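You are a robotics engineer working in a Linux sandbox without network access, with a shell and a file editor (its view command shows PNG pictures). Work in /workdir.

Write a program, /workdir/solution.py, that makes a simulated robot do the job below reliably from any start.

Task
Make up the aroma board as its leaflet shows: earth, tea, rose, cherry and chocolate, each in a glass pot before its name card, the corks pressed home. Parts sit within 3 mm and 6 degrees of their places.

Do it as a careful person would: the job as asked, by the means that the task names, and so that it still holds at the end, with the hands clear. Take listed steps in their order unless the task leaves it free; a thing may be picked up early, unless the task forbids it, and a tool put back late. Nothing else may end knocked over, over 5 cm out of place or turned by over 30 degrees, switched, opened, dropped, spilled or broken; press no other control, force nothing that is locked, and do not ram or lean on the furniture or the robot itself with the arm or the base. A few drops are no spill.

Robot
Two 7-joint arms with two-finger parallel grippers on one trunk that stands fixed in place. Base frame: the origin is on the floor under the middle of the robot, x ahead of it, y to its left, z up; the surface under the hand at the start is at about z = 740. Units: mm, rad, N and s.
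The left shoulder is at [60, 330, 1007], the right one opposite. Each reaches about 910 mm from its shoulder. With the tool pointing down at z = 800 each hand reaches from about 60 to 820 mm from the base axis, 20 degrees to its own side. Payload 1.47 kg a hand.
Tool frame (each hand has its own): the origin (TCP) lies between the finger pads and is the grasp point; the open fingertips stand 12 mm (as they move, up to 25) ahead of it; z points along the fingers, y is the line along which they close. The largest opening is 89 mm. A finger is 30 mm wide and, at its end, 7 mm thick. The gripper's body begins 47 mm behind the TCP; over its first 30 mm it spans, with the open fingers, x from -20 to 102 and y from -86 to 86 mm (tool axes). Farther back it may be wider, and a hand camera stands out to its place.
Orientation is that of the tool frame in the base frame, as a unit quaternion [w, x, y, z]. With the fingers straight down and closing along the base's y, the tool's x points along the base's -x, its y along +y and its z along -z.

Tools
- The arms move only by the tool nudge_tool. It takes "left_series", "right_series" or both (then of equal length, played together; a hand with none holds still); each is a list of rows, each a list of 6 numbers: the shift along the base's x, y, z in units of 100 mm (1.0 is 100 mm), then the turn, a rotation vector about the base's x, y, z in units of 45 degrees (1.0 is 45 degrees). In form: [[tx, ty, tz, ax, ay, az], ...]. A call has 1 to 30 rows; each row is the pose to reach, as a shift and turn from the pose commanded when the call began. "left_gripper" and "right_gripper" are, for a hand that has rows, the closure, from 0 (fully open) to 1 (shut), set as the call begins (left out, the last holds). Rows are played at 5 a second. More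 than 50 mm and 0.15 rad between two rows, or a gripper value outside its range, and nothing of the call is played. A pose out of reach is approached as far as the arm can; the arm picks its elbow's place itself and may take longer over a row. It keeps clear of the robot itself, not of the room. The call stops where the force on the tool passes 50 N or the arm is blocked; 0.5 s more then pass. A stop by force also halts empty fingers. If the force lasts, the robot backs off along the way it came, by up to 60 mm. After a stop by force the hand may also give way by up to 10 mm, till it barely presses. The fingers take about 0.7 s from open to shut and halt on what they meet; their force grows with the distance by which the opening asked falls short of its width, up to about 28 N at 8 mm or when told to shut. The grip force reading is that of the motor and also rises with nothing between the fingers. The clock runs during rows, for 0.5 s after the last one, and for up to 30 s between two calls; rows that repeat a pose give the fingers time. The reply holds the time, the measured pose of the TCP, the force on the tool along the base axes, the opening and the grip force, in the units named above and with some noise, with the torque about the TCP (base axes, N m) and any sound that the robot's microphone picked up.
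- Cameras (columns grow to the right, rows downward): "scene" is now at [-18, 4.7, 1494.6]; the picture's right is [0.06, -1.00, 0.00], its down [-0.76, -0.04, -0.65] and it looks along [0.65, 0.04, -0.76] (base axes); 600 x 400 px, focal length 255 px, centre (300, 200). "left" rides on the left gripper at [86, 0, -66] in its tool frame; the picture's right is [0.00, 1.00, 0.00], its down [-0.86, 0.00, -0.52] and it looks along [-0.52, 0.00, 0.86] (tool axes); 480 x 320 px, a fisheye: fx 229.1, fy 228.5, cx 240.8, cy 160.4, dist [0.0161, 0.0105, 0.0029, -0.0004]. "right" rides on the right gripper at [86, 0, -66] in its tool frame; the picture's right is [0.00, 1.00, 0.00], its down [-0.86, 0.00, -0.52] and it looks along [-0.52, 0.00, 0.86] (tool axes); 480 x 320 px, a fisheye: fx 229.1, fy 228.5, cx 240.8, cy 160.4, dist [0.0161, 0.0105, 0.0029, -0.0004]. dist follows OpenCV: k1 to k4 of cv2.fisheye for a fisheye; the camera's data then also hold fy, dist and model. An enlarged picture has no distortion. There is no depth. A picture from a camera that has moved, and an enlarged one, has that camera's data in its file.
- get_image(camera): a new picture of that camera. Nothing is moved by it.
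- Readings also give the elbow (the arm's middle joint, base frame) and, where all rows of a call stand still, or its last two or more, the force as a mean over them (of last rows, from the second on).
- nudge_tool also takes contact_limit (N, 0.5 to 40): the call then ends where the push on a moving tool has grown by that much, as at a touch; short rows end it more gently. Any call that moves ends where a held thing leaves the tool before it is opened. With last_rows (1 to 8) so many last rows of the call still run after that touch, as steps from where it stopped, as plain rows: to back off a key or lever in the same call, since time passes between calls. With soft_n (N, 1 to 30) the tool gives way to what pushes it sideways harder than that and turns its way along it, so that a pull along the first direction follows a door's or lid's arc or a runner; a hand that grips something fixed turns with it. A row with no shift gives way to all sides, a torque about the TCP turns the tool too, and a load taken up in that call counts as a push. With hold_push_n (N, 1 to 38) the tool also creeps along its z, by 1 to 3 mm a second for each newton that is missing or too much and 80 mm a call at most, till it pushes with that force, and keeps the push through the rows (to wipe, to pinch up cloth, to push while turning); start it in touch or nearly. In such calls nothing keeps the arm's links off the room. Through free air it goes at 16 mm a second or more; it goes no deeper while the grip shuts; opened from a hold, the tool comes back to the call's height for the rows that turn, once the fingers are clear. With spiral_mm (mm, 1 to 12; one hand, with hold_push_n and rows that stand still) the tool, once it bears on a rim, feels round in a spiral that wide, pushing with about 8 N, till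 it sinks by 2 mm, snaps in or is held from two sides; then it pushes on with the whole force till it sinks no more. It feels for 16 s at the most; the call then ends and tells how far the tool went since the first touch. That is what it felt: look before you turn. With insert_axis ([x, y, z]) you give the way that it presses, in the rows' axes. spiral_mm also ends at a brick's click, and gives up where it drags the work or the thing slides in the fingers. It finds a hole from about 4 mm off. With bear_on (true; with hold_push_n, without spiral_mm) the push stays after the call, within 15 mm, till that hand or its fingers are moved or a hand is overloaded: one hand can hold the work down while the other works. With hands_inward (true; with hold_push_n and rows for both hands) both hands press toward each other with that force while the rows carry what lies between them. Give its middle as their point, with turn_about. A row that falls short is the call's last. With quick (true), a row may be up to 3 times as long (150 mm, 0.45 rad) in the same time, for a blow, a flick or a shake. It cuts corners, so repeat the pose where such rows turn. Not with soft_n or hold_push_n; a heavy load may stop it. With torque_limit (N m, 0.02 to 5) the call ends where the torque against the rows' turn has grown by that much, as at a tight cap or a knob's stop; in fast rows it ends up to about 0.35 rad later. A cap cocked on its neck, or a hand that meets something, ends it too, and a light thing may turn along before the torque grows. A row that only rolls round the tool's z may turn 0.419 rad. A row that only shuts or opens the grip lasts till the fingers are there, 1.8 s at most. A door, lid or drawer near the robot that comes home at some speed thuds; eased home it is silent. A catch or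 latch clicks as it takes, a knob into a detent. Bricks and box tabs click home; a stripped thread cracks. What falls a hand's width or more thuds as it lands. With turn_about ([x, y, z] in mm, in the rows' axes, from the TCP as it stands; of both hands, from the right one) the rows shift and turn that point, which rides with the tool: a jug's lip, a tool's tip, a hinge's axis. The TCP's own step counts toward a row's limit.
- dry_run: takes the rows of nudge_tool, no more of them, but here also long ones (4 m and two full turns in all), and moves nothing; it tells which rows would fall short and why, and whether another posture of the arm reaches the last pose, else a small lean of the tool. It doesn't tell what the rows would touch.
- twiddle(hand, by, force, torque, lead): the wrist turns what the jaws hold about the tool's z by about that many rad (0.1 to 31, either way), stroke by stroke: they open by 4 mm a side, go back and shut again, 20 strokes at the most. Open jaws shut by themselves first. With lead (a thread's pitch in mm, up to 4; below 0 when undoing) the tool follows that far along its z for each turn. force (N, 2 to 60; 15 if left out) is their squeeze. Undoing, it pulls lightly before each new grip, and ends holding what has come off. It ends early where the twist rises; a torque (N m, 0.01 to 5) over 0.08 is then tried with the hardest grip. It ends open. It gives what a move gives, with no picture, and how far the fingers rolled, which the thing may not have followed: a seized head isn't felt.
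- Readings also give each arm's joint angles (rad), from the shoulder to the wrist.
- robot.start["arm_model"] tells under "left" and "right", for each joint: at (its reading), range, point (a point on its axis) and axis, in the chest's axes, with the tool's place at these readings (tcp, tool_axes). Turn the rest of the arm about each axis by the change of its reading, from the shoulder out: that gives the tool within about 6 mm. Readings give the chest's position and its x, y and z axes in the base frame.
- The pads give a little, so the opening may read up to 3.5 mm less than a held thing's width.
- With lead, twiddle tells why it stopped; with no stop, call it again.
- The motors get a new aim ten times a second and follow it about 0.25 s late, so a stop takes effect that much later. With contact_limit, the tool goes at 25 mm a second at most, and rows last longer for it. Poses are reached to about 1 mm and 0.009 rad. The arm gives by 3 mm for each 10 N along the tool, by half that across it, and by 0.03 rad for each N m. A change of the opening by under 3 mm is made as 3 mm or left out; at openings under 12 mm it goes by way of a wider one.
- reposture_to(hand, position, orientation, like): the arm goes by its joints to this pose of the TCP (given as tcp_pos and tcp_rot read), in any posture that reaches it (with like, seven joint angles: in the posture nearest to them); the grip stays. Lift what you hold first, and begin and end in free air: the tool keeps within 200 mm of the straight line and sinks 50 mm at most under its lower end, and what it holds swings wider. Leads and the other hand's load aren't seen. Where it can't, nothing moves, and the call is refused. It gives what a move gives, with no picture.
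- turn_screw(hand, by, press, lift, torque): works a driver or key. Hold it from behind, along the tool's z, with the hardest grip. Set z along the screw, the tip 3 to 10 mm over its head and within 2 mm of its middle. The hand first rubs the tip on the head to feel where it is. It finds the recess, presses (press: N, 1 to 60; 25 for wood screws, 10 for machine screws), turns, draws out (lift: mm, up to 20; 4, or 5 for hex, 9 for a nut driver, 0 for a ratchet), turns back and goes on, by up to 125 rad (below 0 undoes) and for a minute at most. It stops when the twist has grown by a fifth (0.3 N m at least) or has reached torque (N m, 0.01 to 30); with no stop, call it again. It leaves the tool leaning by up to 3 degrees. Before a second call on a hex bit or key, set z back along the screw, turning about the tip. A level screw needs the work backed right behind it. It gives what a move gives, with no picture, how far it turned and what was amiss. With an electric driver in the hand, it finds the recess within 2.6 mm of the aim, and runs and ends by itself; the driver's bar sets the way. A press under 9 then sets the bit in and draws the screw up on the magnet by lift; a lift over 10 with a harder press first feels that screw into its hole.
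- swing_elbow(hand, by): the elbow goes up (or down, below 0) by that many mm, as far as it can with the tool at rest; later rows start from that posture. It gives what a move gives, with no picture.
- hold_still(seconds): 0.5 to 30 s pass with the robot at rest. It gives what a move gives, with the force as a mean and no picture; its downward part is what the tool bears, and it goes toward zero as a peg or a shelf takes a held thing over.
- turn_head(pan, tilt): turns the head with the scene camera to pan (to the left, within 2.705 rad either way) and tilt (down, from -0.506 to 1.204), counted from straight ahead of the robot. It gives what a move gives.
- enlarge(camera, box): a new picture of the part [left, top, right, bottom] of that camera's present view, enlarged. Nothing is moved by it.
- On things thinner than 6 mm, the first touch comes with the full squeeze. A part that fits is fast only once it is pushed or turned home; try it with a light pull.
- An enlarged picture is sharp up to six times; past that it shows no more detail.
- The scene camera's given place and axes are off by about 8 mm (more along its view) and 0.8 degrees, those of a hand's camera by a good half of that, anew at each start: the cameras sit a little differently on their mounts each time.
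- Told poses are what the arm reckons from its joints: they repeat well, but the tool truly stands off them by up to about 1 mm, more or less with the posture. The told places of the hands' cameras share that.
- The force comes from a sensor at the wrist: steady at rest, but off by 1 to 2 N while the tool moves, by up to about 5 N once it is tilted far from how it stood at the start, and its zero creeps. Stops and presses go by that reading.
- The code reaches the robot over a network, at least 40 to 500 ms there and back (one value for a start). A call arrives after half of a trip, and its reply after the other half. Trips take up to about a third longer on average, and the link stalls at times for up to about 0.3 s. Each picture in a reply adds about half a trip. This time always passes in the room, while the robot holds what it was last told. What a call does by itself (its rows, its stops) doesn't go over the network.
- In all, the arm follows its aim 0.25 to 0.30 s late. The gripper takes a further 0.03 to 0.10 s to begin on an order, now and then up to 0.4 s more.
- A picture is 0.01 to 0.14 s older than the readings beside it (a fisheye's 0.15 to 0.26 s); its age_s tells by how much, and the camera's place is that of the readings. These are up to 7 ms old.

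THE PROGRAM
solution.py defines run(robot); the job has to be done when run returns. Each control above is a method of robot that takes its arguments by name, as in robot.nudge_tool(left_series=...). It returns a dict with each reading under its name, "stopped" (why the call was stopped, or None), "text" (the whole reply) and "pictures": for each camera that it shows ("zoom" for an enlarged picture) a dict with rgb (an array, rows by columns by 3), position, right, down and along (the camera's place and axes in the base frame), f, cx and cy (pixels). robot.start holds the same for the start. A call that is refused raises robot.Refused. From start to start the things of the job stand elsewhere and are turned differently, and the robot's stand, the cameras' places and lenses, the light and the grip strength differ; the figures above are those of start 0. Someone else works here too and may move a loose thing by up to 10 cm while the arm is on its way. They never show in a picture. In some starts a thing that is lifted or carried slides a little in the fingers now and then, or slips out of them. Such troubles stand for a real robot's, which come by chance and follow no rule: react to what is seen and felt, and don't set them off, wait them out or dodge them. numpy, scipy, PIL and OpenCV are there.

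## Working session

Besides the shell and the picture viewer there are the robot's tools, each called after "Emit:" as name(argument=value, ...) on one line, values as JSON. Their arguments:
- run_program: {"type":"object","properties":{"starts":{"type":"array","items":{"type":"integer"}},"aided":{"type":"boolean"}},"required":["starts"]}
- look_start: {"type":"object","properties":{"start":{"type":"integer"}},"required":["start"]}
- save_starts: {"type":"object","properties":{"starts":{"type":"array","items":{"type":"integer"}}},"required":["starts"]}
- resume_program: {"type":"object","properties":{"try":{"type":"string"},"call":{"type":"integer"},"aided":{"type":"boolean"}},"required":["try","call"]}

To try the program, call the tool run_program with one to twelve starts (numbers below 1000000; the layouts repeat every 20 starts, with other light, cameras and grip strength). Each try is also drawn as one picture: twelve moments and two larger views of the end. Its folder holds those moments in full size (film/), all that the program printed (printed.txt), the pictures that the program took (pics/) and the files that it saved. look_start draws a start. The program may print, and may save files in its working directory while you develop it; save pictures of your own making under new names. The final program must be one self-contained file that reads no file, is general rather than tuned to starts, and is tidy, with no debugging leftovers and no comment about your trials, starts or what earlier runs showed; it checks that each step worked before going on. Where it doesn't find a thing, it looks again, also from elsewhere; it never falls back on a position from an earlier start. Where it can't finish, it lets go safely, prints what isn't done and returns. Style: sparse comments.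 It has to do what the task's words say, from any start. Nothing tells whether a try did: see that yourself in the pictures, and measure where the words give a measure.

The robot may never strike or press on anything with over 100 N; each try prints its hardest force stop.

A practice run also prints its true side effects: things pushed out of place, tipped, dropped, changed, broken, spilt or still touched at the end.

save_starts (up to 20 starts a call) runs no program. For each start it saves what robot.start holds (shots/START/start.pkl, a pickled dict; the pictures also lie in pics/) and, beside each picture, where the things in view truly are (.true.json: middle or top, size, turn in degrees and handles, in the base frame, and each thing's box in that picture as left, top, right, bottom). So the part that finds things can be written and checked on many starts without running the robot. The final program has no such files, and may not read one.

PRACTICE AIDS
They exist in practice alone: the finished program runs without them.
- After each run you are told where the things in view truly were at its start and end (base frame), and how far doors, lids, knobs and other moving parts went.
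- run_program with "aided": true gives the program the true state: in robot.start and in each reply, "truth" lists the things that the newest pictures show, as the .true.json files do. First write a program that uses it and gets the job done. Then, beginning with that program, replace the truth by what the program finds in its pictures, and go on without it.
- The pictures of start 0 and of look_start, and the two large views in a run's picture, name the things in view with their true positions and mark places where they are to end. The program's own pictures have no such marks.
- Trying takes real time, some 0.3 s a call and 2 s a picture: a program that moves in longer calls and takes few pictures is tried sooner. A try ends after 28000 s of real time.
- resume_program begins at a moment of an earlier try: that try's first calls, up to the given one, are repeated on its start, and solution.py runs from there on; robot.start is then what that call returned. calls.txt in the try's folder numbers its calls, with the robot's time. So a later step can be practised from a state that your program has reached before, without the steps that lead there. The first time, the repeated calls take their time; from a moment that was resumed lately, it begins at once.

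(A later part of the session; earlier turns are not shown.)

```bash
cd /workdir; cat src/d_arm.py src/e_plan.py
```

```text
# ---------------------------------------------------------------- the arms

FULL_OPENING = 88.9
CAMERA = Pose(np.array([86., 0, -66]), np.array([[0, 1, 0], [-.854, 0, -.52], [-.52, 0, .854]]).T)
EASY_POSTURE = [-.4, -.1, 0., 1.9, 0., 1.3, 0.]


class Setback(Exception):
    """A step didn't work; it may be tried again."""


def tool_turn(lean, heading):
    """Fingers down and leaning forward, the camera on the far side."""
    return turn(Z, heading) @ turn(Y, -lean) @ np.diag([1., -1, -1])


def heading_of(R):
    ahead = np.cross(Z, R[:, 1])
    return np.degrees(np.arctan2(ahead[1], ahead[0]))


def tip_length(opening):
    """How far the fingertips stand ahead of the tool's origin."""
    return np.sqrt(55 ** 2 - (opening / 2 - 9) ** 2) - 30


def finger(opening, side):
    w, tip = opening / 2, tip_length(opening)
    parts = [shell([-15, w, tip - 12], [15, w + 7, tip], 7.5), shell([-15, w, tip - 42], [15, w + 14, tip - 13], 15)]
    return np.vstack(parts) * [1, side, 1]


@lru_cache(maxsize=200)
def gripper(opening):
    """Points on the gripper, its camera and the wrist, in the tool's frame."""
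    w, tip = opening / 2, tip_length(opening)
    links = [shell([-18, -w - out, tip - back], [18, w + out, tip - back], 14) for out, back in ((31, 60), (46, 75))]
    body = [shell([-23, -50, -47], [33, 50, -47], 14), shell([-55, -50, -85], [70, 50, -85], 18),
            shell([70, -25, -100], [102, 25, -58], 17), *(circle(55, z, 12)[0] for z in (-130, -180, -240))]
    return np.vstack([finger(opening, -1), finger(opening, 1), *links, *body])


def way_out(tool):
    """Upward, in the plane between the fingers."""
    return unit(Z - tool.R[2, 1] * tool.R[:, 1])


def part_way(a, b, share):
    return Pose(a.p + (b.p - a.p) * share, spin(rotvec(b.R @ a.R.T) * share) @ a.R)


def between(a, b, step, turn_step=6.5):
    """Poses from a (left out) to b in even steps."""
    count = max(1, int(np.ceil(max(length(b.p - a.p) / step, apart(a, b) / turn_step))))
    return [part_way(a, b, k / count) for k in range(1, count + 1)]


def along(poses, step, turn_step=6.5):
    return [p for a, b in zip(poses, poses[1:]) for p in between(a, b, step, turn_step)]


class Hand:
    def __init__(self, robot, side):
        self.robot, self.side, self.sign = robot, side, 1 if side == 'left' else -1
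        self.shoulder = np.array(robot.start['chest position']) + [60, 330 * self.sign, 0]
        self.home = Pose(np.array([520., 520 * self.sign, 1060]), tool_turn(5, 20 * self.sign))
        self.mount = np.zeros(7)
        self.load, self.snapped = None, False
        self.note(robot.start)
        self.aim = self.pose

    def note(self, reply):
        w, x, y, z = reply[self.side + '_tcp_rot']
        self.pose = Pose(np.array(reply[self.side + '_tcp_pos']), Rotation.from_quat([x, y, z, w]).as_matrix())
        self.force = np.array(reply[self.side + '_wrist_force'])
        self.opening = reply[self.side + '_gripper_width']
        self.squeeze = reply[self.side + '_grasp_force']
        self.joints = np.array(reply[self.side + '_joint angles'])
        self.snapped |= 'snap' in str(reply.get('heard', ''))

    def strain(self, tool):
        """A cost that grows as a pose nears the ends of the arm's reach; infinite beyond them."""
        wrist = tool.p - 247 * tool.R[:, 2]
        v, out = wrist - self.shoulder, tool.p - self.shoulder
        ahead = v @ tool.R[:, 2]
        reach = np.hypot(ahead, length(v - ahead * tool.R[:, 2]) - 76)
        twist = (heading_of(tool.R) - np.degrees(np.arctan2(out[1], out[0])) + 180) % 360 - 180
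        near_trunk = np.hypot(wrist[0], max(abs(wrist[1]) - 250, 0)) < 190
        if not 230 < reach < 634 or abs(twist) > 158 or near_trunk or tool.p[1] * self.sign < -330:
            return np.inf
        return ((reach - 450) / 150) ** 4 + (twist / 70) ** 2

    def twisted(self):
        return (abs(self.joints[[0, 2, 4, 6]]) > [1.7, 1.9, 2.2, 2.6]).any()

    def series(self, poses):
        rows = [np.r_[(p.p - self.aim.p) / 100, rotvec(p.R @ self.aim.R.T) / (np.pi / 4)].tolist() for p in poses]
        return {self.side + '_series': rows}

    def reaches(self, waypoints):
        reply = self.robot.dry_run(**self.series(along([self.aim, *waypoints], 80, 17)[-30:]))
        return 'every row is in reach' in reply

    def play(self, poses, opening=None, **options):
        """Plays rows and keeps track of the commanded pose. Returns why it stopped, or None."""
        if opening is not None:
            options[self.side + '_gripper'] = float(np.clip(1 - opening / FULL_OPENING, 0, 1))
        for i in range(0, len(poses), 30):
            rows = poses[i:i + 30]
            reply = self.robot.nudge_tool(**self.series(rows), **options)
            self.note(reply)
            if reply['stopped']:
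                line = along([self.aim, *rows], .3, .3)
                on_line = min(line, key=lambda p: length(p.p - self.pose.p))
                self.aim = on_line if "row's line" in reply['stopped'] else self.pose
                return reply['stopped']
            self.aim = rows[-1]
        return None

    def arrived(self):
        """Whether the tool is where it was sent. After a stop the commanded pose is only roughly known,
        so what is left over corrects it."""
        there = length(self.pose.p - self.aim.p) < 6 and apart(self.pose, self.aim) < 3
        self.aim = part_way(self.aim, self.pose, .4) if there else self.pose
        return there

    def move(self, goal, opening=None, wary=False):
        """A straight move through free air, which has to arrive. A wary one is slow and stops at a touch."""
        for _ in range(2):
            rows = between(self.aim, goal, 6 if wary else 18 if self.load else 36)
            stopped = self.play(rows + rows[-1:], opening, **({'contact_limit': 4} if wary else {}))
            if self.load and not self.holds():
                raise Setback(f'the {self.load.kind} has slipped out')
            if stopped:
                raise Setback(stopped.split(';')[0])
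            if self.arrived():
                return
        raise Setback(f'the {self.side} hand fell short')

    def settle(self, goal):
        """Moves to goal and takes out what the motors leave over."""
        self.move(goal, wary=length(goal.p - self.aim.p) > 5)
        for _ in range(2):
            if length((goal.p - self.pose.p)[:2]) > .7:
                self.move(goal)

    def rise(self, height):
        """Goes straight up to that height, as far as the arm can."""
        if height > self.aim.p[2] + 2:
            rows = between(self.aim, self.aim.shifted((height - self.aim.p[2]) * Z), 18 if self.load else 30)
            self.play(rows + rows[-1:])
            self.arrived()

    def feel(self, by, limit=3., step=4.):
        """Moves slowly until something is touched. Returns whether it was."""
        stopped = self.play(between(self.aim, self.aim.shifted(by), step), contact_limit=limit)
        if stopped and 'force' not in stopped:
            raise Setback(stopped.split(';')[0])
        return bool(stopped)

    def set_opening(self, opening):
        self.play([self.aim] * 3, opening)

    def grip(self, width):
        """Closes in small steps, just until the fingers hold."""
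        for opening in np.arange(width - 3, width - 14, -3.2):
            self.set_opening(opening)
            if self.opening > opening + 1.2 and self.squeeze > 8:
                break

    def holds(self):
        return self.opening > 12 and self.squeeze > 5

    def let_go(self, wider, up):
        self.load = None
        self.set_opening(self.opening + wider)
        self.move(self.aim.shifted(up * way_out(self.aim)))

    def reposture(self, pose):
        x, y, z, w = Rotation.from_matrix(pose.R).as_quat().tolist()
        try:
            reply = self.robot.reposture_to(hand=self.side, position=pose.p.tolist(), orientation=[w, x, y, z],
                                            like=EASY_POSTURE)
        except self.robot.Refused:
            return False
        self.note(reply)
        there = not reply['stopped'] and length(self.pose.p - pose.p) < 8
        self.aim = pose if there else self.pose
        return there

    def look(self, at, half=120):
        """An enlarged picture about a point. Empty fingers are masked in it."""
        ray = (self.pose @ CAMERA).into(at)
        pixel = 229 * np.radians(angle(ray, Z)) * unit(ray[:2]) + [240, 160]
        u, v = np.clip(pixel, half, np.array([480, 320]) - half).astype(int).tolist()
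        picture = self.robot.enlarge(camera=self.side, box=[u - half, v - half, u + half, v + half])
        view = View(picture['pictures']['zoom'], self.mount)
        if not self.load:
            self.mask(view)
        return view

    def mask(self, view):
        for side in (-1, 1):
            view.hide(self.pose.out(finger(self.opening + 2 * bool(self.load), side) * [1.15, 1, 1] + Z))
        if self.load:
            view.hide(self.held().hull())

    def held(self):
        return replace(self.load, pose=self.pose @ self.load.pose)


# ---------------------------------------------------------------- planning

HEADINGS = np.arange(-180, 180, 15)
SEAT_HEIGHT = {'card': 40., 'pot': 26., 'aroma': 16., 'cork': 54.}
RIM_OVER_AROMA = 36.
GRAZE = 5.  # by this much the ground may stop the fingertips short beside a fallen card


def seat_of(board, kind, index):
    place = np.array([SLOT_X * (kind == 'card'), (2 - index) * PITCH, SEAT_HEIGHT[kind] - SEAT_DEPTH])
    return board.pose @ Pose(place, np.eye(3))


class Room:
    """Distances to what stands on the table. Nothing there overhangs, so straight up is always free."""

    def __init__(self, site, things):
        self.site = site
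        self.posts = [(h.p[:2], 12 * h.R[:2, 1], 11, site.mat.p[2] + 13) for h in site.holders]
        for t in things:
            if t.kind != 'card':
                long, radius = t.axis * t.half[2] * (t.kind != 'aroma'), t.half[0] + (t.kind == 'aroma')
            elif t.axis[2] > .9:
                long, radius = t.pose.R[:, 1] * t.half[1], 3 + t.half[2] * length(t.axis[:2])
            else:
                long, radius = t.axis * (t.half[2] - 14), t.half[1] + 3
            self.posts.append((t.p[:2], long[:2], radius, t.hull()[:, 2].max()))
        self.skyline = max([site.mat.p[2]] + [t.hull()[:, 2].max() for t in things
                                              if t.kind != 'card' and site.beyond_board(t.p) > 0])

    def aside(self, points):
        """For each thing, how far the points lie beside it, and its height."""
        for middle, long, radius, height in self.posts:
            v = points[:, :2] - middle
            yield length(v - np.clip(v @ long / (long @ long + 1e-6), -1, 1)[:, None] * long) - radius, height

    def leaflet(self, points):
        """How far the points lie before the leaflet, which leans back behind the mat, and beside it."""
        x, y, z = self.site.mat.pose.into(points).T
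        return MAT_HALF[0] + 20 + .2 * z - x, abs(y) - 220

    def clearance(self, points):
        site, top, z = self.site, self.site.board.p[2], points[:, 2]
        gaps = [z - top + BOARD_THICKNESS + MAT_THICKNESS, np.maximum(*self.leaflet(points)),
                np.maximum(site.beyond_mat(points), z - top + BOARD_THICKNESS),
                np.maximum(site.beyond_board(points), z - top)]
        low = points[z < top + 100]
        gaps += [np.maximum(aside, low[:, 2] - height) for aside, height in self.aside(low)]
        return min(gap.min(initial=30) for gap in gaps)

    def rise(self, points, margin):
        """How far the points have to go up to keep that margin."""
        floor = self.site.ground(points, margin)
        for aside, height in self.aside(points):
            floor = np.maximum(floor, height * (aside < margin))
        before, beside = self.leaflet(points)
        return max((floor + margin - points[:, 2]).max(), (5 * (margin - before[beside < margin])).max(initial=0))


@dataclass
class Plan:
    cost: float
    hand: Hand
    pick: Pose
    grip: Pose  # the thing in the tool's frame
    width: float
    opening: float
    put: Pose = None
    aside: bool = False


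def settled(thing):
    """The thing with a tidy frame: a round one upright if it nearly is, else with its y axis level."""
    tilt, (x, y, _) = angle(thing.axis, Z), thing.axis
    if thing.kind == 'card':
        return thing
    R = np.eye(3) if thing.kind == 'aroma' or tilt < 7 else turn(Z, np.degrees(np.arctan2(y, x))) @ turn(Y, tilt)
    return replace(thing, pose=Pose(thing.p, R))


def turns_of(kind):
    """The turns about its axis that leave such a thing as it is."""
    return (0, 180) if kind == 'card' else HEADINGS


def holds_on(thing):
    """Ways to hold a thing: the tool's turn against it, and choices of a cost, a height on the thing's axis,
    how far the fingertips reach past that, and how far off their middle it lies."""
    def leaning(leans, best, places):
        return [(tool_turn(lean, 0), [(((lean - best) / 20) ** 2 + cost, *place) for cost, *place in places])
                for lean in leans]
    if thing.kind == 'pot':
        return leaning((-45, -35, -20, -5, 5, 15, 25, 35, 45), 18, [(0, 25, 23, 0)])
    if thing.kind == 'cork':
        return leaning((-45, -30, -15, 0, 10, 20, 30, 38), 12, [(0, 1.5, 0, 0)])
    if thing.kind == 'aroma':
        return [hold for lean in (0, 10, 20, 30) for hold in leaning([lean], 10, [
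            (i + abs(off) / 2, 0, depth, off or -min(lean / 3, 6))
            for i, depth in enumerate((6, 4, 2.5)) for off in (0, -8, 8)])]
    if not fallen(thing):
        return leaning((25, 30, 35, 40), 30, [(0, 38, 23, 0)])
    holds = leaning((-30, -15, 0, 15, 30, 40), 10, [(1, 38, 23, 0), (2, 38, 13, 0)])
    for lean in (68, 76, 90, 105, 120):
        depth = 5.5 / np.sin(np.radians(lean)) - 15 * abs(np.tan(np.radians(90 - lean)))
        holds += [(tool_turn(lean, 0), [(height <= 0, height, depth, 0)]) for height in (16, 0, -22)]
        holds += [(turn(X, side) @ tool_turn(lean, 0), [(2, 0, depth, 0)]) for side in (-90, 90)]
    return holds


def width_along(thing, direction):
    if thing.kind == 'card':
        return 2 * abs(direction @ thing.pose.R) @ thing.half
    return 2 * thing.half[1] if thing.rim is None else np.ptp(thing.rim @ direction)


def crowding(gap):
    return np.inf if gap < 1.2 else (max(6 - gap, 0) / 2) ** 2


def grasps(thing, hand, room, keep=None):
    """The best way to take the thing for each hold. keep: a pose of the tool to stay near."""
    found = []
    for hold, places in holds_on(thing):
        options = []
        for heading in turns_of(thing.kind):
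            frame = thing.pose @ Pose(np.zeros(3), turn(Z, heading))
            R = frame.R @ hold
            if R[2, 2] > -.42 or abs(R[2, 1]) > .45:
                continue
            width = width_along(thing, R[:, 1])
            for cost, height, depth, off in places:
                pick = Pose(frame.out(height * Z) - R @ [off, 0, tip_length(width) - depth], R)
                cost += (hand.strain(pick) + (heading_of(R) / 120) ** 2 + (R[2, 1] / .2) ** 2
                         + (width - 2 * thing.half[1]) / 3 * (thing.kind == 'aroma')
                         + (apart(pick, keep) / 30 if keep else 0))
                options.append((cost, pick, frame, width))
        best = None
        for cost, pick, frame, width in sorted(options, key=lambda o: o[0]):
            if cost >= (best.cost if best else np.inf):
                break
            for extra, margin in ((0, 14), (1.5, 8)):
                opening = min(width + margin, FULL_OPENING)
                points = np.vstack([gripper(round(width)), gripper(round(opening))])
                points = pick.out(points) + GRAZE * Z * (points[:, 2:] > 0) * fallen(thing)
                total = cost + extra + crowding(room.clearance(points))
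                if total < (best.cost if best else np.inf):
                    best = Plan(total, hand, pick, pick.inverse() @ frame, width, opening)
        if best:
            found.append(best)
    return found


def putting(kind, seat, hand, grip, width, room, lift=0.):
    """The cost and the tool's pose to bring a thing, held like that, to a seat."""
    best, points = (np.inf, None), gripper(min(round(width) + 8, 89))
    for heading in turns_of(kind):
        tool = seat @ Pose(np.zeros(3), turn(Z, heading)) @ grip.inverse()
        cost = hand.strain(tool) + (heading_of(tool.R) / 60) ** 2
        if cost < best[0] and abs(tool.R[2, 1]) < .45:
            cost += crowding(room.clearance(tool.out(points) + lift * Z))
            best = min(best, (cost, tool), key=lambda o: o[0])
    return best


def best_plan(kind, ways, seat, room, aside=False):
    """The cheapest of these ways to take a thing that also gets it to the seat, or None."""
    best, lift = None, GRAZE if aside else RIM_OVER_AROMA + 20 if kind == 'aroma' else 0
    for way in sorted(ways, key=lambda w: w.cost):
        if best and way.cost > best.cost:
            break
        if aside or kind == 'card' or way.grip.R[0, 2] > -.1:
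            cost, put = putting(kind, seat, way.hand, way.grip, way.width, room, lift)
            if way.cost + cost < (best.cost if best else np.inf):
                best = replace(way, cost=way.cost + cost, put=put, aside=aside)
    return best


def free_spots(room, near, radius):
    """Level places with space about them that both hands reach, the nearest first."""
    site, spots = room.site, grid([380, -260], [740, 261], 20).reshape(-1, 3)
    spots = spots[(abs(site.beyond_mat(spots)) > radius + 4) & (site.beyond_board(spots) > radius + 16)]
    spots[:, 2] = site.ground(spots)
    rings = np.vstack([circle(r, 9, 16)[0] for r in (radius / 2, radius + 10)])
    return sorted((s for s in spots if room.clearance(s + rings) > 8), key=lambda s: length(s - near) + abs(s[1]))


def plan_aside(thing, ways, room):
    """A plan that puts the thing down where it can be taken in a better way: a card flat with its top
    away from the robot, a round thing upright or, failing that, on its side."""
    flat = [turn(Z, yaw) @ turn(Y, 90) for yaw in (0, -45, 45, -90, 90)]
    spots = free_spots(room, thing.p, 46 if thing.kind == 'card' else 30)[:18:3] if ways else []
    for R in flat + [turn(Y, 62)] if thing.kind == 'card' else [np.eye(3)] + [R @ turn(Y, 180) for R in flat]:
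        height = -replace(thing, pose=Pose(np.zeros(3), R)).hull()[:, 2].min()
        plans = [best_plan(thing.kind, ways, Pose(spot + height * Z, R), room, aside=True) for spot in spots]
        plan = min(filter(None, plans), key=lambda p: p.cost, default=None)
        if plan:
            return replace(plan, cost=plan.cost + 20)
    return None


def vantage(hand, at, room, distance=225., lean=28., heading=0., normal=None):
    """The tool's pose for a look at a point, or at a face with that normal, from above; or None."""
    options = []
    for a in (5, 15, 25, 35, 45, 55, 62):
        for b in HEADINGS:
            R = tool_turn(a, b)
            ray = R @ turn(Y, 8) @ CAMERA.R[:, 2]
            tool = Pose(at - distance * ray - R @ CAMERA.p, R)
            cost = hand.strain(tool) + ((a - lean) / 12) ** 2 + (((b - heading + 180) % 360 - 180) / 40) ** 2
            options.append((cost + (0 if normal is None else 100 * max(.42 - abs(ray @ normal), 0)), tool))
    points = gripper(FULL_OPENING)
    return next((tool for cost, tool in sorted(options, key=lambda o: o[0])
                 if cost < np.inf and room.clearance(tool.out(points)) > 14), None)


def route(hand, goal, room, opening):
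    """Waypoints to goal that keep the gripper and its load clear. A load goes round the board rather
    than high over it, so that it can't fall far."""
    start, board = hand.aim, room.site.board.pose
    points = np.vstack([gripper(round(hand.opening)), gripper(round(opening))])
    points = points[(points @ start.R[2] < 140) | (points @ goal.R[2] < 140)]
    detours = [[]]
    if hand.load:
        points = np.vstack([points, hand.load.hull()[::2] - 6 * start.R[2]])
        for lane in (BOARD_FRONT - 55, BOARD_BACK + 28):
            a, b = (board.out(board.into(pose.p) * Y + lane * X) for pose in (start, goal))
            detours += [[a], [b], [a, b]]
    options = []
    for detour in detours:
        places = np.array([start.p, *detour, goal.p]) * [1, 1, 0]
        covered = np.cumsum(np.r_[0, length(np.diff(places, axis=0)) + 1e-3])
        poses = [Pose(p, part_way(start, goal, s / covered[-1]).R) for p, s in zip(places, covered)]
        swept = np.vstack([pose.out(points) for pose in [poses[0], *along(poses, 15)]])
        z = max(room.rise(swept, 11), room.skyline + 4 - swept[:, 2].min(), min(start.p[2], goal.p[2]))
        if all(hand.strain(pose.shifted(z * Z)) < np.inf for pose in poses[1:-1]):
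            options.append((z + .08 * covered[-1] + 3 * len(detour), z, poses))
    _, z, poses = min(options, key=lambda o: o[0])
    path = [pose.shifted(z * Z) for pose in poses]
    return path[int(z < start.p[2] + 2):len(path) - int(z < goal.p[2] + 2)] + [goal]
```

```bash
cd /workdir; cat src/f_job.py
```

```text
# ---------------------------------------------------------------- keeping track of the table

STEPS = ('card', 'pot', 'aroma', 'cork')


def rim_of(view, thing):
    """The silhouette of a lumpy thing, as points about its middle."""
    points, tangents, style = outline(thing, view.eye)
    normals, offsets, weight, _ = view.measure(points, tangents, style, 4)
    offsets = median_filter(offsets * (weight > .3), 5, mode='wrap')
    return points + normals * offsets[:, None] - thing.p


def overlap(a, b):
    return length(a.p - b.p) < .7 * (min(a.half[1], 18) + min(b.half[1], 18)) + 4 * (a.kind == b.kind)


class Bench:
    """The robot at the table: what stands where, and how to get about."""

    def __init__(self, robot):
        self.robot = robot
        self.hands = [Hand(robot, 'left'), Hand(robot, 'right')]
        self.head, self.head_mount = None, np.zeros(7)
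        self.site = None
        self.loose = []
        self.done = set()  # (kind, index of the seat)
        self.ghosts = []  # what a closer look didn't bear out
        self.upset = set()  # kinds of which one may have fallen over

    def seat(self, kind, index):
        return seat_of(self.site.board, kind, index)

    def seated(self):
        return [standing(kind, self.seat(kind, i)) for kind, i in sorted(self.done) if kind != 'aroma']

    def room(self, without=None):
        return Room(self.site, [t for t in self.loose if t is not without] + self.seated())

    def vacant(self, kind):
        return [i for i in range(len(NAMES)) if (kind, i) not in self.done]

    def park(self, *hands):
        for hand in hands:
            if length(hand.aim.p - hand.home.p) > 8:
                hand.rise(TABLE_Z + 230)
                if not hand.reposture(hand.home):
                    hand.move(hand.home)

    def travel(self, hand, goal, opening=None):
        self.park(*(other for other in self.hands if other is not hand))
        room, width = self.room(), opening or hand.opening
        path = route(hand, goal, room, width)
        if (hand.twisted() and not hand.load and apart(goal, hand.aim) > 20) or not hand.reaches(path):
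            hand.rise(TABLE_Z + 240)
            if not hand.reposture(goal.shifted(max(TABLE_Z + 240 - goal.p[2], 0) * Z)):
                self.park(hand)
            path = route(hand, goal, room, width)
        for pose in path[:-1]:
            hand.move(pose, opening)
        sinking = length((goal.p - hand.aim.p)[:2]) < 6 and goal.p[2] < hand.aim.p[2] - 2
        hand.move(goal, opening, sinking and bool(hand.load or room.clearance(goal.out(gripper(round(width)))) < 20))

    def view_of(self, hand, at, half, *how):
        """Takes the hand's camera to a vantage on a point and looks at it."""
        tool = vantage(hand, at, self.room(), *how)
        if not tool:
            raise Setback(f'the {hand.side} hand gets no good view')
        self.travel(hand, tool, FULL_OPENING)
        return hand.look(at, half)

    def nearer_hand(self, at):
        return min(self.hands, key=lambda hand: length(at - hand.shoulder))

    def head_view(self, middle, half):
        """The scene camera's picture of a part of the table."""
        pixels = self.head.project(middle + corners([*-half, 0], [*half, 0]))
        size = np.array(self.head.blind.shape[::-1])
        half = size / 2 * min((np.ptp(pixels, axis=0) / size).max(), 1)
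        middle = np.clip((pixels.min(0) + pixels.max(0)) / 2, half, size - half)
        box = np.r_[middle - half, middle + half].round().astype(int).tolist()
        return View(self.robot.enlarge(camera='scene', box=box)['pictures']['zoom'], self.head_mount)

    def find_site(self):
        for pan in (None, 0., .5, -.5):
            if pan is not None:
                self.robot.turn_head(pan=pan, tilt=.87)
            self.head = View(self.robot.get_image(camera='scene')['pictures']['scene'], self.head_mount)
            mat = find_mat(self.head)
            if mat:
                site, view = Site(mat), self.head_view(mat.p, MAT_HALF + 20)
                site.board = find_board(view, site)
                if site.board:
                    self.site = site
                    return view
        raise Setback('the board is nowhere to be seen')

    def calibrate(self, hand):
        """Finds the board and the hand camera's true mounting together, from several sides."""
        board, views = self.site.board, []
        near = np.clip(board.pose.into(hand.shoulder)[1], -2 * PITCH, 2 * PITCH)
        far = near - hand.sign * 2 * PITCH
        for y, lean, heading, distance in ((near, 25, 0, 270), (near, 25, 45, 200), (near, 5, -60, 230),
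                                           (far, 35, -30, 200), (far, 55, -15, 270), (near, 35, -75, 200)):
            with suppress(Setback):
                at = board.pose.out(np.array([20, y, 0]))
                views.append(self.view_of(hand, at, 120, distance, lean, heading * hand.sign))
        if len(views) < 3:
            raise Setback(f"the {hand.side} hand can't see the board")
        board = board_near(views[0], board, 25)
        for reach in (12, 5, 2):
            board = fit(views, board, [20, 20, 6, .01, .01, 3], reach, mount=hand.mount)
        if board.support < .45:
            hand.mount[:] = 0
            raise Setback("the board doesn't fit the hand camera's pictures")
        self.site.board = board

    def align_head(self, view):
        """Corrects the scene camera so that it sees the board where the hands found it."""
        board = self.site.board
        seen = board_near(view, board, 25, [20, 20, 20, .01, .01, 3])
        self.head_mount[:3] += view.pose.R.T @ (board.p - seen.p)
        view.correct(self.head_mount)
        fit([view], board, [.01] * 6, 6, mount=self.head_mount)
        self.head.correct(self.head_mount)
        mat = find_mat(view) or self.site.mat
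        mat.pose.p[2] = board.p[2] - BOARD_THICKNESS
        self.site.mat = fit([view], mat, [20, 20, .01, .01, .01, 2], 8)

    def prepare(self):
        self.park(*self.hands)
        view = self.find_site()
        self.loose = self.things_in(view, self.site.mat.p, MAT_HALF + 20)
        for hand in self.hands:
            self.calibrate(hand)
        self.align_head(view)
        self.survey()
        self.site.holders = tuple(t.pose for t in self.loose if t.kind == 'card')

    def things_in(self, view, middle, half, kinds=STEPS):
        for thing in self.seated() + [t for t in self.loose if t.kind not in kinds]:
            view.hide(thing.hull())
        found = find_things(view, self.site, [kind for kind in kinds if self.vacant(kind)], middle, half, self.upset)
        return [settled(t) for t in found
                if t.quality > .75 or not any(t.kind == ghost.kind and overlap(t, ghost) for ghost in self.ghosts)]

    def survey(self):
        """Takes stock from the head: of each kind, no more things than are still to be placed."""
        self.park(*self.hands)
        found, half = [], np.array([260, 230])
        for y in (0, -360, 360):
            middle = self.site.mat.pose.out(np.array([-50, y, 10]))
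            view = self.head_view(middle, half)
            if y == 0:
                board = board_near(view, self.site.board, 110)
                if board.support > .3 and length(board.p - self.site.board.p) > 5:
                    self.site.board = board
            found += self.things_in(view, middle, half - [20, 10])
        kept = [replace(t, quality=min(t.quality, max([.62] + [f.quality for f in found if overlap(f, t)])))
                for t in self.loose if t.close]
        for thing in sorted(found, key=lambda t: -t.quality):
            if not any(overlap(thing, other) for other in kept):
                kept.append(thing)
        self.loose = []
        for kind in STEPS:
            things, seats = sorted((t for t in kept if t.kind == kind), key=lambda t: -t.quality), self.vacant(kind)
            self.loose += name_them(things, [NAMES[i] for i in seats]) if kind in TINTS else things[:len(seats)]

    def take_in(self, found):
        """Brings the loose things up to date with what a hand's camera found."""
        for new in found:
            old = [t for t in self.loose if overlap(t, new)]
            if new.quality > max((t.quality - .25 * (t.kind == new.kind) for t in old), default=.55):
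                self.loose = [t for t in self.loose if t not in old] + [replace(new, close=True)]

    def scan(self, at, kind, *how):
        """Looks over a part of the table with the nearer hand."""
        with suppress(Setback):
            view = self.view_of(self.nearer_hand(at), at, 150, *how)
            self.take_in(self.things_in(view, at, 170, {kind, 'pot', 'cork', 'aroma'}))

    def sweep_places(self, near):
        places = [self.site.mat.pose.out(np.array([x, y * side, 10.])) for side in (1, -1) for x, y in (
            (-190, 90), (90, 90), (100, 330), (-150, 330), (-340, 150), (-20, 520), (-260, 520))]
        return sorted(places, key=lambda place: length(place - near))
```

```bash
cd /workdir; cat src/g_job.py; cat dropper.py; cat devwrap.py
```

```text
# ---------------------------------------------------------------- the job

ENTRY_DEPTH = {'card': SEAT_DEPTH, 'pot': SEAT_DEPTH, 'cork': PLUG_LENGTH}
NUDGES = np.array([(0, 0), (0, 0), (1, 0), (-1, 0), (0, 1), (0, -1), (1, 1), (-1, -1), (1, -1), (-1, 1), (2, 0), (-2, 0)])


class Job(Bench):
    def __init__(self, robot):
        super().__init__(robot)
        self.pressed = set()
        self.lost = None

    # ------------------------------------------------------------ choosing

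    def plan(self, thing, index, hands, keep=None):
        room = self.room(thing)
        ways = [way for hand in hands for way in grasps(thing, hand, room, keep)]
        return best_plan(thing.kind, ways, self.seat(thing.kind, index), room) or plan_aside(thing, ways, room)

    def choose(self, kind, index):
        """The thing for this seat and its plan. Of like things, the other seats get their share."""
        things, seats = [t for t in self.loose if t.kind == kind], [index]
        if kind in TINTS:
            named = name_them(things, [NAMES[i] for i in self.vacant(kind)])
            things = [t for t in named if t.name == NAMES[index]]
        else:
            seats += [i for i in self.vacant(kind) if i != index]
        plans = [[self.plan(t, i, self.hands) for t in things] for i in seats]
        costs = np.array([[p.cost + 10 * max(.75 - t.quality, 0) + 8 * t.tries if p else 200
                           for p, t in zip(row, things)] for row in plans])
        costs[0] = 1.5 * costs[0] - 250
        for i, j in zip(*linear_sum_assignment(costs)):
            if i == 0 and plans[0][j]:
                return things[j], plans[0][j]
        return None

    def look_for(self, lost):
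        """Looks for a thing about the place where it was last known to be."""
        self.upset.add(lost.kind)
        at = np.r_[lost.p[:2], self.site.ground(lost.p) + 10]
        for how in ((280, 20, 0), (280, 25, 60), (280, 25, -60)):
            self.scan(at, lost.kind, *how)
            if sum(t.kind == lost.kind and t.quality > .6 for t in self.loose) >= len(self.vacant(lost.kind)):
                return
        for index in self.vacant(lost.kind):
            seat = self.seat(lost.kind, index)
            if length((seat.p - at)[:2]) < 100 and lost.name in ('', NAMES[index]):
                self.inspect(self.nearer_hand(seat.p), lost.kind, index)
        self.survey()

    def search(self, kind, index):
        """Looks ever more closely until there is a thing for this seat, and a way to take it."""
        known = [t.p for t in self.loose if t.kind == kind and t.name in ('', NAMES[index])]
        looks = [self.survey] + [partial(self.scan, at, kind, 240, 30) for at in known]
        looks += [partial(self.scan, at, kind, 300, 35) for at in self.sweep_places(self.seat(kind, index).p)]
        choice = self.choose(kind, index)
        while looks and not choice:
            self.upset.add(kind)
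            looks.pop(0)()
            choice = self.choose(kind, index)
        if not choice:
            self.ghosts = []
        return choice

    # ------------------------------------------------------------ picking up

    def spot(self, hand, guess, heading):
        """Looks at a thing from above and finds it, also if it has been moved."""
        normal = guess.pose.R[:, 0] if guess.kind == 'card' else guess.axis if abs(guess.axis[2]) < .5 else None
        view = self.view_of(hand, guess.p, 130, 225, 50 if guess.sunk else 30, heading, normal)
        self.loose.remove(guess)
        found = self.things_in(view, guess.p, 140, {guess.kind, 'pot', 'cork', 'aroma'})
        like = [t for t in found if t.kind == guess.kind and (t.quality > .58 or t.support > .6)]
        if guess.kind in TINTS:
            like = [t for t in like if t.likeness[NAMES.index(guess.name)] > max(.08, .6 * t.likeness.max())]
        else:
            like = [t for t in like if not any(overlap(t, other) for other in self.loose)]
        thing = min(like, key=lambda t: length(t.p - guess.p) - 150 * t.quality, default=None)
        self.take_in([t for t in found if t is not thing and t.kind != 'card'])
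        if not thing:
            self.ghosts.append(guess)
            self.lost = guess
            raise Setback(f"the {guess.kind} isn't where it was")
        thing = replace(thing, name=guess.name, close=True, tries=guess.tries + 1)
        if thing.kind == 'card':
            thing = pin_down([view], thing, self.site)
        if thing.kind == 'aroma':
            thing.rim = rim_of(view, thing)
        self.loose = [t for t in self.loose if not overlap(t, thing)] + [thing]
        return thing, view

    def confirm(self, hand, thing, first):
        """Pins the thing down with a second look from just above it."""
        views = [first, hand.look(thing.p, 110)]
        seen = pin_down(views, thing, self.site)
        if seen.support < .4 or follows(views[1], seen) < .4:
            raise Setback(f'the {thing.kind} has moved')
        rest = np.r_[seen.p[:2], self.site.ground(seen.p) + HALF[thing.kind][2]]
        if angle(seen.axis, Z) < 7 and abs(seen.p[2] - rest[2]) < 4:
            upright = Pose(rest, swing(seen.axis, Z) @ seen.pose.R)
            seen = fit(views, seen, [8, 8, .3, .3, .3, 10], 2, prior=upright)
        thing.pose, thing.scale = settled(seen).pose, seen.scale

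    def fetch(self, guess, plan, index):
        hand, heading = plan.hand, heading_of(plan.pick.R)
        thing, first = self.spot(hand, guess, heading)
        plan = self.plan(thing, index, [hand])
        above = plan.pick.shifted(58 * way_out(plan.pick)) if plan else vantage(hand, thing.p, self.room(), 190, 10, heading + 60)
        if above:
            self.travel(hand, above, min(plan.opening + 12, FULL_OPENING) if plan else None)
            self.confirm(hand, thing, first)
            plan = self.plan(thing, index, [hand], above)
        if not plan:
            raise Setback(f"the {hand.side} hand can't take the {thing.kind} there")
        up = way_out(plan.pick)
        if apart(plan.pick, hand.aim) > 8 or length(np.cross(plan.pick.p - hand.aim.p, up)) > 15:
            self.travel(hand, plan.pick.shifted(58 * up), plan.opening)
        hand.move(plan.pick.shifted(38 * up), plan.opening)
        self.close_on(hand, thing, plan)
        self.loose.remove(thing)
        hand.load = replace(thing, pose=plan.grip.shifted((plan.pick.p - hand.pose.p) @ hand.pose.R * [1, 0, 1]), sunk=0)
        hand.move(hand.aim.shifted(20 * up), wary=True)
        return plan

    def close_on(self, hand, thing, plan):
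        """Lowers the fingers round the thing and shuts them. Beside a fallen card they feel for the ground."""
        up, growth = way_out(plan.pick), tip_length(plan.width) - tip_length(plan.opening) + .3
        beyond = (growth + 1.5) * fallen(thing)
        if hand.feel(plan.pick.p - beyond * up - hand.aim.p, 4, 2.5 if fallen(thing) else 4):
            if (hand.pose.p - plan.pick.p) @ up > 3 + 2 * fallen(thing):
                raise Setback(f'the fingers met something beside the {thing.kind}')
            hand.move(hand.aim.shifted((growth if fallen(thing) else 1) * up))
        elif beyond:
            hand.move(plan.pick)
        hand.grip(plan.width)
        if abs(hand.opening - plan.width) > (7 if thing.kind == 'aroma' else 3) or not hand.holds():
            hand.set_opening(plan.opening)
            raise Setback(f'the {thing.kind} is not between the fingers')

    # ------------------------------------------------------------ putting in

    def check_load(self, hand, view):
        """Measures how the thing sits in the fingers, as it may have slid or turned."""
        expected, across = hand.held(), hand.pose.R[:, 1]
        level = unit(np.cross(across, Z))
        frame, skew = np.c_[level, across, np.cross(level, across)], 4 if expected.kind == 'card' else 1
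        turns = [turn(across, pitch) @ turn(expected.axis, yaw)
                 for pitch in range(-27, 28, 3) for yaw in ((-6, 0, 6) if expected.kind == 'card' else (0,))]
        seen = seek([view], expected, lattice(12, 0, 15, step=1.5) @ frame.T, turns, [6, 1, 6, .4, 8, skew], frame)
        slid, turned = abs(seen.p[2] - expected.p[2]) > 2.8, angle(seen.axis, expected.axis) > 3.5
        play = [6, 1, 6 if slid or turned else .8, .4, 8 if turned else 1.5, skew]
        seen = fit([view], seen, play, 1.5, frame, expected.pose)
        if seen.support > .5:
            hand.load = replace(seen, pose=hand.pose.inverse() @ seen.pose)

    def find_seat(self, view, kind, index):
        """Where the thing has to go, as this picture shows it; or None."""
        if kind in ('aroma', 'cork'):
            seat = self.seat(kind, index)
            pot = seek([view], Thing('pot', self.seat('pot', index)), lattice(8, 8, 0, step=2), [np.eye(3)],
                       [6, 6, 1, .5, .5, .01])
            return seat.shifted((pot.pose.out(RIM_Z * Z) - seat.p) * [1, 1, 0]) if pot.support > .5 else None
        for thing in self.seated():
            if thing.kind == 'card':
                view.hide(thing.hull())
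        board = fit([view], self.site.board, [4, 4, 1, .01, .01, .5], 4)
        if board.support < .6:
            board = max(board, board_near(view, board, 28), key=lambda b: b.support)
        if board.support < .45:
            return None
        self.site.board = board
        return self.seat(kind, index)

    def approach(self, hand, index):
        """Brings the thing next to its seat and measures both in one picture. Returns the tool's pose to seat it."""
        kind, room = hand.load.kind, self.room()
        lift = RIM_OVER_AROMA + 30 if kind == 'aroma' else ENTRY_DEPTH[kind] + 18
        _, put = putting(kind, self.seat(kind, index), hand, hand.load.pose, hand.opening, room, lift * (kind == 'aroma'))
        if not put:
            raise Setback(f"the {kind} can't be put in as it is held")
        ahead = unit(np.cross(Z, put.R[:, 1]))
        camera = put.R @ (CAMERA.p - hand.load.p) @ ahead
        beside = put.shifted(lift * Z - (np.copysign(12, camera) if kind == 'card' else max(camera - 5, 52)) * ahead)
        points = beside.out(np.vstack([gripper(round(hand.opening)), hand.load.hull() - 6 * beside.R[2]]))
        self.travel(hand, beside.shifted(max(room.rise(points, 11), 0) * Z))
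        view = hand.look(hand.pose.out(np.array([0 if camera < 0 else 25, 0, 35])), 135)
        if kind != 'aroma':
            self.check_load(hand, view)
        hand.mask(view)
        seat, held = self.find_seat(view, kind, index), hand.held()
        if not seat:
            self.survey()
            raise Setback(f'the seat for the {kind} is not where it was')
        if kind == 'card':
            righting = seat.R @ turn(Z, 180 * (held.pose.R[:, 0] @ seat.R[:, 0] < 0)) @ held.pose.R.T
        else:
            righting = swing(held.axis, Z) if kind != 'aroma' else np.eye(3)
        R = righting @ hand.pose.R
        return Pose(seat.p - R @ hand.load.p, R)

    def drop_in(self, hand, index):
        """Holds the aroma in its pot's mouth, the fingertips just clear of the rim."""
        tool = self.approach(hand, index)
        rim = self.seat('aroma', index).p[2] + RIM_OVER_AROMA
        tool = tool.shifted((rim + 2.5 - tool.out(gripper(round(hand.opening)))[:, 2].min()) * Z)
        self.travel(hand, tool)
        hand.settle(tool)

    def insert(self, hand, index):
        """Lowers the thing into its seat; where it meets the seat's edge, it looks again and tries next to that."""
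        kind = hand.load.kind
        depth = ENTRY_DEPTH[kind]
        for nudge in NUDGES * (.8 if kind == 'card' else 1.5):
            home = self.approach(hand, index)
            start = home.shifted(np.r_[nudge, depth + 9])
            self.travel(hand, start)
            hand.settle(start)
            hand.snapped = False
            hand.feel(-(depth + 14) * Z, step=1.3 if kind == 'card' else 2.5)
            if 3.5 < hand.pose.p[2] - home.p[2] < depth - 3.5:
                hand.feel((home.p[2] - 8 - hand.aim.p[2]) * Z, 6, 2)
            if hand.pose.p[2] - home.p[2] < depth / 2:
                return
            hand.rise(start.p[2])
        raise Setback(f"the {kind} doesn't go in")

    def set_down(self, hand, put):
        """Puts the held thing down, with the tool at put."""
        self.travel(hand, put.shifted(16 * Z))
        hand.feel(-30 * Z, step=2.5)
        hand.move(hand.aim.shifted(.5 * Z))
        self.upset.add(hand.load.kind)
        self.loose.append(settled(replace(hand.held(), close=True)))
        hand.let_go(10, 50)

    def put_away(self, hand):
        """Frees a hand: on a free spot or, if there is none, right where it is."""
        way = Plan(0, hand, hand.aim, hand.load.pose, hand.opening, hand.opening)
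        plan = plan_aside(hand.held(), [way], self.room())
        self.set_down(hand, plan.put if plan else hand.aim.shifted(self.room().rise(hand.held().hull(), 0) * Z))

    def press(self, hand, cork):
        """Presses a cork with the fingertips until it snaps, keeping the push upright."""
        room, points, options = self.room(), gripper(14), []
        for lean in (0, 10, 20, 30):
            for heading in HEADINGS:
                R = tool_turn(lean, heading)
                tool = Pose(cork.pose.out(cork.half[2] * Z) - R @ [-15 * (lean > 0), 0, tip_length(14)], R)
                options.append((hand.strain(tool) + lean / 8 + apart(tool, hand.aim) / 60, tool))
        tool = next((t for cost, t in sorted(options, key=lambda o: o[0])
                     if cost < np.inf and room.clearance(t.out(points) + 6 * Z) > 3), None)
        if not tool:
            return False
        self.travel(hand, tool.shifted(20 * Z), 14)
        hand.settle(tool.shifted(6 * Z))
        rest, firm = hand.force, False
        for _ in range(20 * hand.feel(-12 * Z)):
            push = hand.force - rest
            firm = hand.snapped or push[2] > 40
            if firm:
                break
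            hand.play([hand.aim.shifted(np.r_[np.clip(.6 * push[:2], -3, 3), -3])] * 3)
        hand.play(between(hand.aim, Pose(hand.pose.p + 2 * Z, hand.aim.R), 8))
        hand.move(tool.shifted(45 * Z))
        return firm

    # ------------------------------------------------------------ checking

    def seen_seated(self, view, kind, index):
        """The thing in its seat as a picture shows it, or None."""
        seat = standing(kind, self.seat(kind, index), NAMES[index])
        if kind == 'aroma':
            seen = seek([view], seat, lattice(8, 8, 0, step=1), [np.eye(3)], [6, 6, 1.5, .01, .01, 2])
            return seen if seen.support > .5 and length(seen.p - seat.p) < 12 else None
        for thing in self.seated():
            if kind == 'card' and thing.kind != 'card':
                view.hide(thing.hull())
        seen = seek([view], seat, lattice(4, 4, 0, step=1), [np.eye(3)], [6, 6, 3, 4, 4, 2])
        off = seen.p - seat.p
        return seen if seen.support > .6 and max(length(off[:2]), abs(off[2])) < 5 and angle(seen.axis, Z) < 7 else None

    def inspect(self, hand, kind, index, from_here=False):
        """Looks whether a thing sits in its seat, and notes that."""
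        at = self.seat(kind, index).p
        seen = from_here and self.seen_seated(hand.look(at, 100), kind, index)
        for lean, heading in ((45 if kind == 'card' else 25, heading_of(hand.aim.R)), (35, -30 * hand.sign)):
            seen = seen or self.seen_seated(self.view_of(hand, at, 100, 200, lean, heading), kind, index)
        self.done = self.done | {(kind, index)} if seen else self.done - {(kind, index)}
        if seen:
            self.loose = [t for t in self.loose if not (t.kind == kind and overlap(t, seen))]
        return seen

    def review(self):
        """Looks at every card and cork once more."""
        for index in range(len(NAMES)):
            at = self.seat('cork', index).p + 25 * X
            hand = self.nearer_hand(at)
            with self.trying(f'{NAMES[index]}, last look'):
                view = self.view_of(hand, at, 100, 210, 42)
                for kind in ('cork', 'card'):
                    if (kind, index) in self.done and not self.seen_seated(view, kind, index):
                        self.inspect(hand, kind, index)

    def undone(self):
        missing = [f'{NAMES[i]} {kind}' for kind in STEPS for i in self.vacant(kind)]
        return missing + [f'pressing the {NAMES[i]} cork' for i in self.unpressed()]

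    def unpressed(self):
        return [i for kind, i in sorted(self.done) if kind == 'cork' and i not in self.pressed]

    # ------------------------------------------------------------ the whole

    @contextmanager
    def trying(self, what):
        """After a setback: notes what has been lost and brings the hands up into free air."""
        try:
            yield
        except (Setback, self.robot.Refused) as setback:
            print(f'{what}: {setback}')
            for hand in self.hands:
                if hand.load and not hand.holds():
                    self.lost, hand.load = hand.held(), None
                hand.rise(TABLE_Z + 140)

    def put_in(self, hand, index):
        kind = hand.load.kind
        (self.drop_in if kind == 'aroma' else self.insert)(hand, index)
        self.lost = hand.held()
        hand.let_go(8, 40)
        seen = self.inspect(hand, kind, index, from_here=kind != 'aroma')
        if not seen:
            raise Setback(f'the {kind} is not seated')
        self.lost = None
        if kind == 'cork':
            self.pressed.discard(index)
            if self.press(hand, seen):
                self.pressed.add(index)

    def place(self, kind, index):
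        """Fills one seat. A thing that twice fails to go in is put down and taken anew."""
        refusals = 0
        for _ in range(7):
            with self.trying(f'{NAMES[index]} {kind}'):
                hand = next((hand for hand in self.hands if hand.load), None)
                if self.lost:
                    lost, self.lost = self.lost, None
                    self.look_for(lost)
                if (kind, index) in self.done:
                    break
                if not hand:
                    choice = self.search(kind, index)
                    if not choice:
                        print(f'{NAMES[index]} {kind}: none is within reach')
                        break
                    plan, refusals = self.fetch(*choice, index), 0
                    hand = plan.hand
                    if plan.aside:
                        self.set_down(hand, plan.put)
                if hand.load:
                    refusals += 1
                    self.put_in(hand, index) if refusals < 3 else self.put_away(hand)
        self.free_hands()

    def free_hands(self):
        for hand in self.hands:
            with self.trying('putting down'):
                if hand.load:
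                    self.put_away(hand)
            with self.trying('letting go'):
                if hand.load:
                    hand.feel(-120 * Z)
                    self.lost = hand.held()
                    hand.let_go(10, 50)

    def press_rest(self):
        for hand in self.hands:
            for index in self.unpressed():
                with self.trying(f'pressing the {NAMES[index]} cork'):
                    cork, hand.snapped = self.inspect(hand, 'cork', index), False
                    if cork and self.press(hand, cork):
                        self.pressed.add(index)

    def make_up(self):
        for _ in range(3):
            with self.trying('getting ready'):
                self.prepare()
                break
        else:
            return
        for _ in range(2):
            for before, kind in zip((None, None, 'pot', 'aroma'), STEPS):
                for index in 2 * self.vacant(kind):
                    if index in self.vacant(kind) and (before is None or (before, index) in self.done):
                        self.place(kind, index)
                if kind != 'cork':
                    with self.trying('taking stock'):
                        self.survey()
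            self.press_rest()
            self.review()
            if not self.undone():
                break


def run(robot):
    job = Job(robot)
    try:
        job.make_up()
    finally:
        job.free_hands()
        with job.trying('clearing the hands'):
            job.park(*job.hands)
        print('Not done: ' + ', '.join(job.undone()) if job.undone() else 'The aroma board is made up.')


# ---- development only: lose things on purpose while carrying, to exercise the recovery
import random as _rnd
_DROP = dict(kinds=('card',), only=('card',), share=1., count=5)
_rng = _rnd.Random()
_left = {}
_fetch0 = Job.fetch
def _fetch(j, guess, plan, index):
    r = _fetch0(j, guess, plan, index)
    key = (guess.kind, index)
    if guess.kind in _DROP['kinds'] and key not in _left and _rng.random() < _DROP['share']:
        seat = j.seat(guess.kind, index).p
        _left[key] = 0; r.hand._drop = _rng.uniform(0, 1) * (30 + length((r.hand.held().p - seat)[:2]))
    return r
Job.fetch = _fetch
_play0 = Hand.play
def _play(h, poses, opening=None, **o):
    d = getattr(h, '_drop', None)
    if d is not None and h.load:
        run_ = np.cumsum(length(np.diff([h.aim.p] + [p.p for p in poses], axis=0)))
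        k = int((run_ < d).sum())
        if k < len(poses):
            h._drop = None
            if k: _play0(h, poses[:k], None, **o)
            _log('  * DROP at', _desc(h.held()))
            _play0(h, (poses[k:] + poses[-1:] * 3)[:4], h.opening + 7)
            return 'the held thing left the tool'
        h._drop = d - run_[-1]
    return _play0(h, poses, opening, **o)
Hand.play = _play
_run1 = run
def run(robot):
    global STEPS_ONLY
    _rng.seed(int(abs(robot.start['left_tcp_pos'][0]) * 10) + _DROP.get('seed', 0))
    place0 = Job.place
    Job.place = lambda j, kind, i: place0(j, kind, i) if kind in _DROP['only'] else None
    if 'cork' not in _DROP['only']: Job.review = lambda j: j.done.update((k, i) for k in STEPS for i in range(5)) or j.pressed.update(range(5))
    _run1(robot)


# ======================= development wrapper (not part of the final program) =======================
import pickle as _pk, traceback as _tb, sys as _sys, time as _time
_LOG = open('log.txt', 'w')
_PICS = []
def _log(*a):
    print(*a, file=_LOG); _LOG.flush()
def _f(v, n=1): return np.round(np.asarray(v, float), n).tolist()
def _desc(t):
    return None if t is None else f"{t.kind}{':' + t.name if t.name else ''}@{_f(t.p)} rot{_f(np.degrees(rotvec(t.pose.R)))} s{t.support:.2f} q{t.quality:.2f}" + (f' k{t.scale:.2f}' if t.kind == 'aroma' else '')
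class _Spy:
    def __init__(s, r): s._r = r; s.start = r.start; s.Refused = r.Refused; s.n = 0; s.t = 0; s.truth = None
    def __getattr__(s, name):
        def call(**k):
            who = '<'.join(f.name for f in _tb.extract_stack()[-2:-7:-1] if f.name not in ('play', '_w', '<genexpr>', '<listcomp>'))
            s.n += 1
            try: r = getattr(s._r, name)(**k)
            except s.Refused as e:
                _log(f'#{s.n} {name} REFUSED {e} {who}'); raise
            s.t = r.get('time_s', s.t)
            if r.get('truth'): s.truth = r['truth']
            if name in ('enlarge', 'get_image'):
                p = r['pictures']['zoom' if name == 'enlarge' else k['camera']]
                _PICS.append(dict(n=s.n, who=who, cam=k['camera'], pic={a: b for a, b in p.items() if a != 'rgb'}, truth=r.get('truth'),
                                  state=_state()))
                _log(f'#{s.n} pic {k} {who}')
            elif name == 'dry_run':
                if 'every row is in reach' not in r: _log(f'#{s.n} dry', r['text'][:200], who)
            elif name in ('nudge_tool', 'reposture_to'):
                h = k.get('hand') or ('left' if 'left_series' in k else 'right')
                hand = [x for x in _JOB[0].hands if x.side == h][0]
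                goal = np.array(k['position']) if 'position' in k else hand.aim.p + 100 * np.array(k[h + '_series'][-1][:3])
                _log(f"#{s.n} t{s.t} {h[0]} {name[:5]} {who} {r[h + '_tcp_pos']} e{_f(r[h + '_tcp_pos'] - goal)} F{r[h + '_wrist_force']} w{r[h + '_gripper_width']}/{r[h + '_grasp_force']} q{_f(r[h + '_joint angles'])}",
                     (r['stopped'] or '')[:130], r.get('heard', ''))
            return r
        return call
_JOB = []
def _pack(t): return t and dict(kind=t.kind, p=t.p.copy(), R=t.pose.R.copy(), name=t.name, scale=t.scale, quality=t.quality, sunk=t.sunk, close=t.close, likeness=t.likeness)
def _state():
    j = _JOB[0]
    return dict(hands={h.side: dict(p=h.pose.p, R=h.pose.R, mount=h.mount.copy(), opening=h.opening, load=_pack(h.load)) for h in j.hands},
                head=j.head_mount.copy(), loose=[_pack(t) for t in j.loose], done=set(j.done), upset=set(j.upset), holders=[(h.p, h.R) for h in j.site.holders] if j.site else [],
                mat=j.site and _pack(j.site.mat), board=j.site and _pack(j.site.board))
def _true(job, t):
    key = {'pot': 'glass pot', 'cork': 'cork', 'card': 'name card'}.get(t.kind, '')
    c = [x for x in job.robot.truth or [] if isinstance(x, dict) and key in x['name'] and (key or not any(k in x['name'] for k in ('pot', 'cork', 'card')))]
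    x = min(c, key=lambda x: length(t.p - x['centre']), default=None)
    return '' if not x or length(t.p - x['centre']) > 40 else f"TRUE d{_f(t.p - x['centre'])} tilt{x['tilt']} yaw{x['yaw']}"
def _wrap(cls, name, after):
    f = getattr(cls, name)
    def _w(*a, **k):
        r = f(*a, **k)
        try: _log('  *', name, after(r, *a))
        except Exception as e: _log('  *', name, 'LOGERR', repr(e))
        return r
    setattr(cls, name, _w)
_init = Job.__init__
def _i(s, r): _JOB.append(s); _init(s, r)
Job.__init__ = _i
_wrap(Job, 'calibrate', lambda r, j, h: f'{_f(h.mount[:3])} {_f(np.degrees(h.mount[3:6]), 2)} {_desc(j.site.board)}')
_wrap(Job, 'survey', lambda r, j: ''.join('\n      ' + _desc(t) for t in j.loose))
_wrap(Job, 'scan', lambda r, j, at, k, *a: f'{_f(at)} ' + ''.join('\n      ' + _desc(t) for t in j.loose if t.kind == k))
_wrap(Job, 'choose', lambda r, j, k, i: f'==== {k} {i} ' + (f'{_desc(r[0])} {r[1].hand.side} cost{r[1].cost:.1f} aside={r[1].aside}' if r else 'none'))
_wrap(Job, 'spot', lambda r, j, *a: _desc(r[0]) + ' ' + _true(j, r[0]))
_wrap(Job, 'confirm', lambda r, j, h, t, v: _desc(t) + ' ' + _true(j, t))
_wrap(Job, 'fetch', lambda r, j, *a: f'cost{r.cost:.1f} width{r.width:.1f} head{heading_of(r.pick.R):.0f} aside={r.aside} L{np.degrees(np.arctan2(r.grip.R[0, 2], -r.grip.R[2, 2])):.0f} load {_desc(r.hand.load)}')
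_wrap(Job, 'check_load', lambda r, j, h, v: _desc(h.load) + ' ' + _true(j, h.held()))
_wrap(Job, 'find_seat', lambda r, j, v, k, i: r and f'{_f(r.p)} {_desc(j.site.board)}')
_wrap(Job, 'seen_seated', lambda r, j, v, k, i: r and f'{_desc(r)} off{_f(r.p - j.seat(k, i).p)} ' + _true(j, r))
_wrap(Job, 'press', lambda r, *a: r)
_print = print
def print(*a, **k):
    _print(*a, **k)
    if 'file' not in k: _log('!!', *a)
_run = run
def run(robot):
    spy = _Spy(robot)
    try: _run(spy)
    except Exception:
        _log(_tb.format_exc()); _print(_tb.format_exc()[-500:])
    finally:
        _pk.dump(_PICS, open('pics.pkl', 'wb')); _print('calls', spy.n, 't', spy.t, 'cpu', round(_time.process_time()))
```

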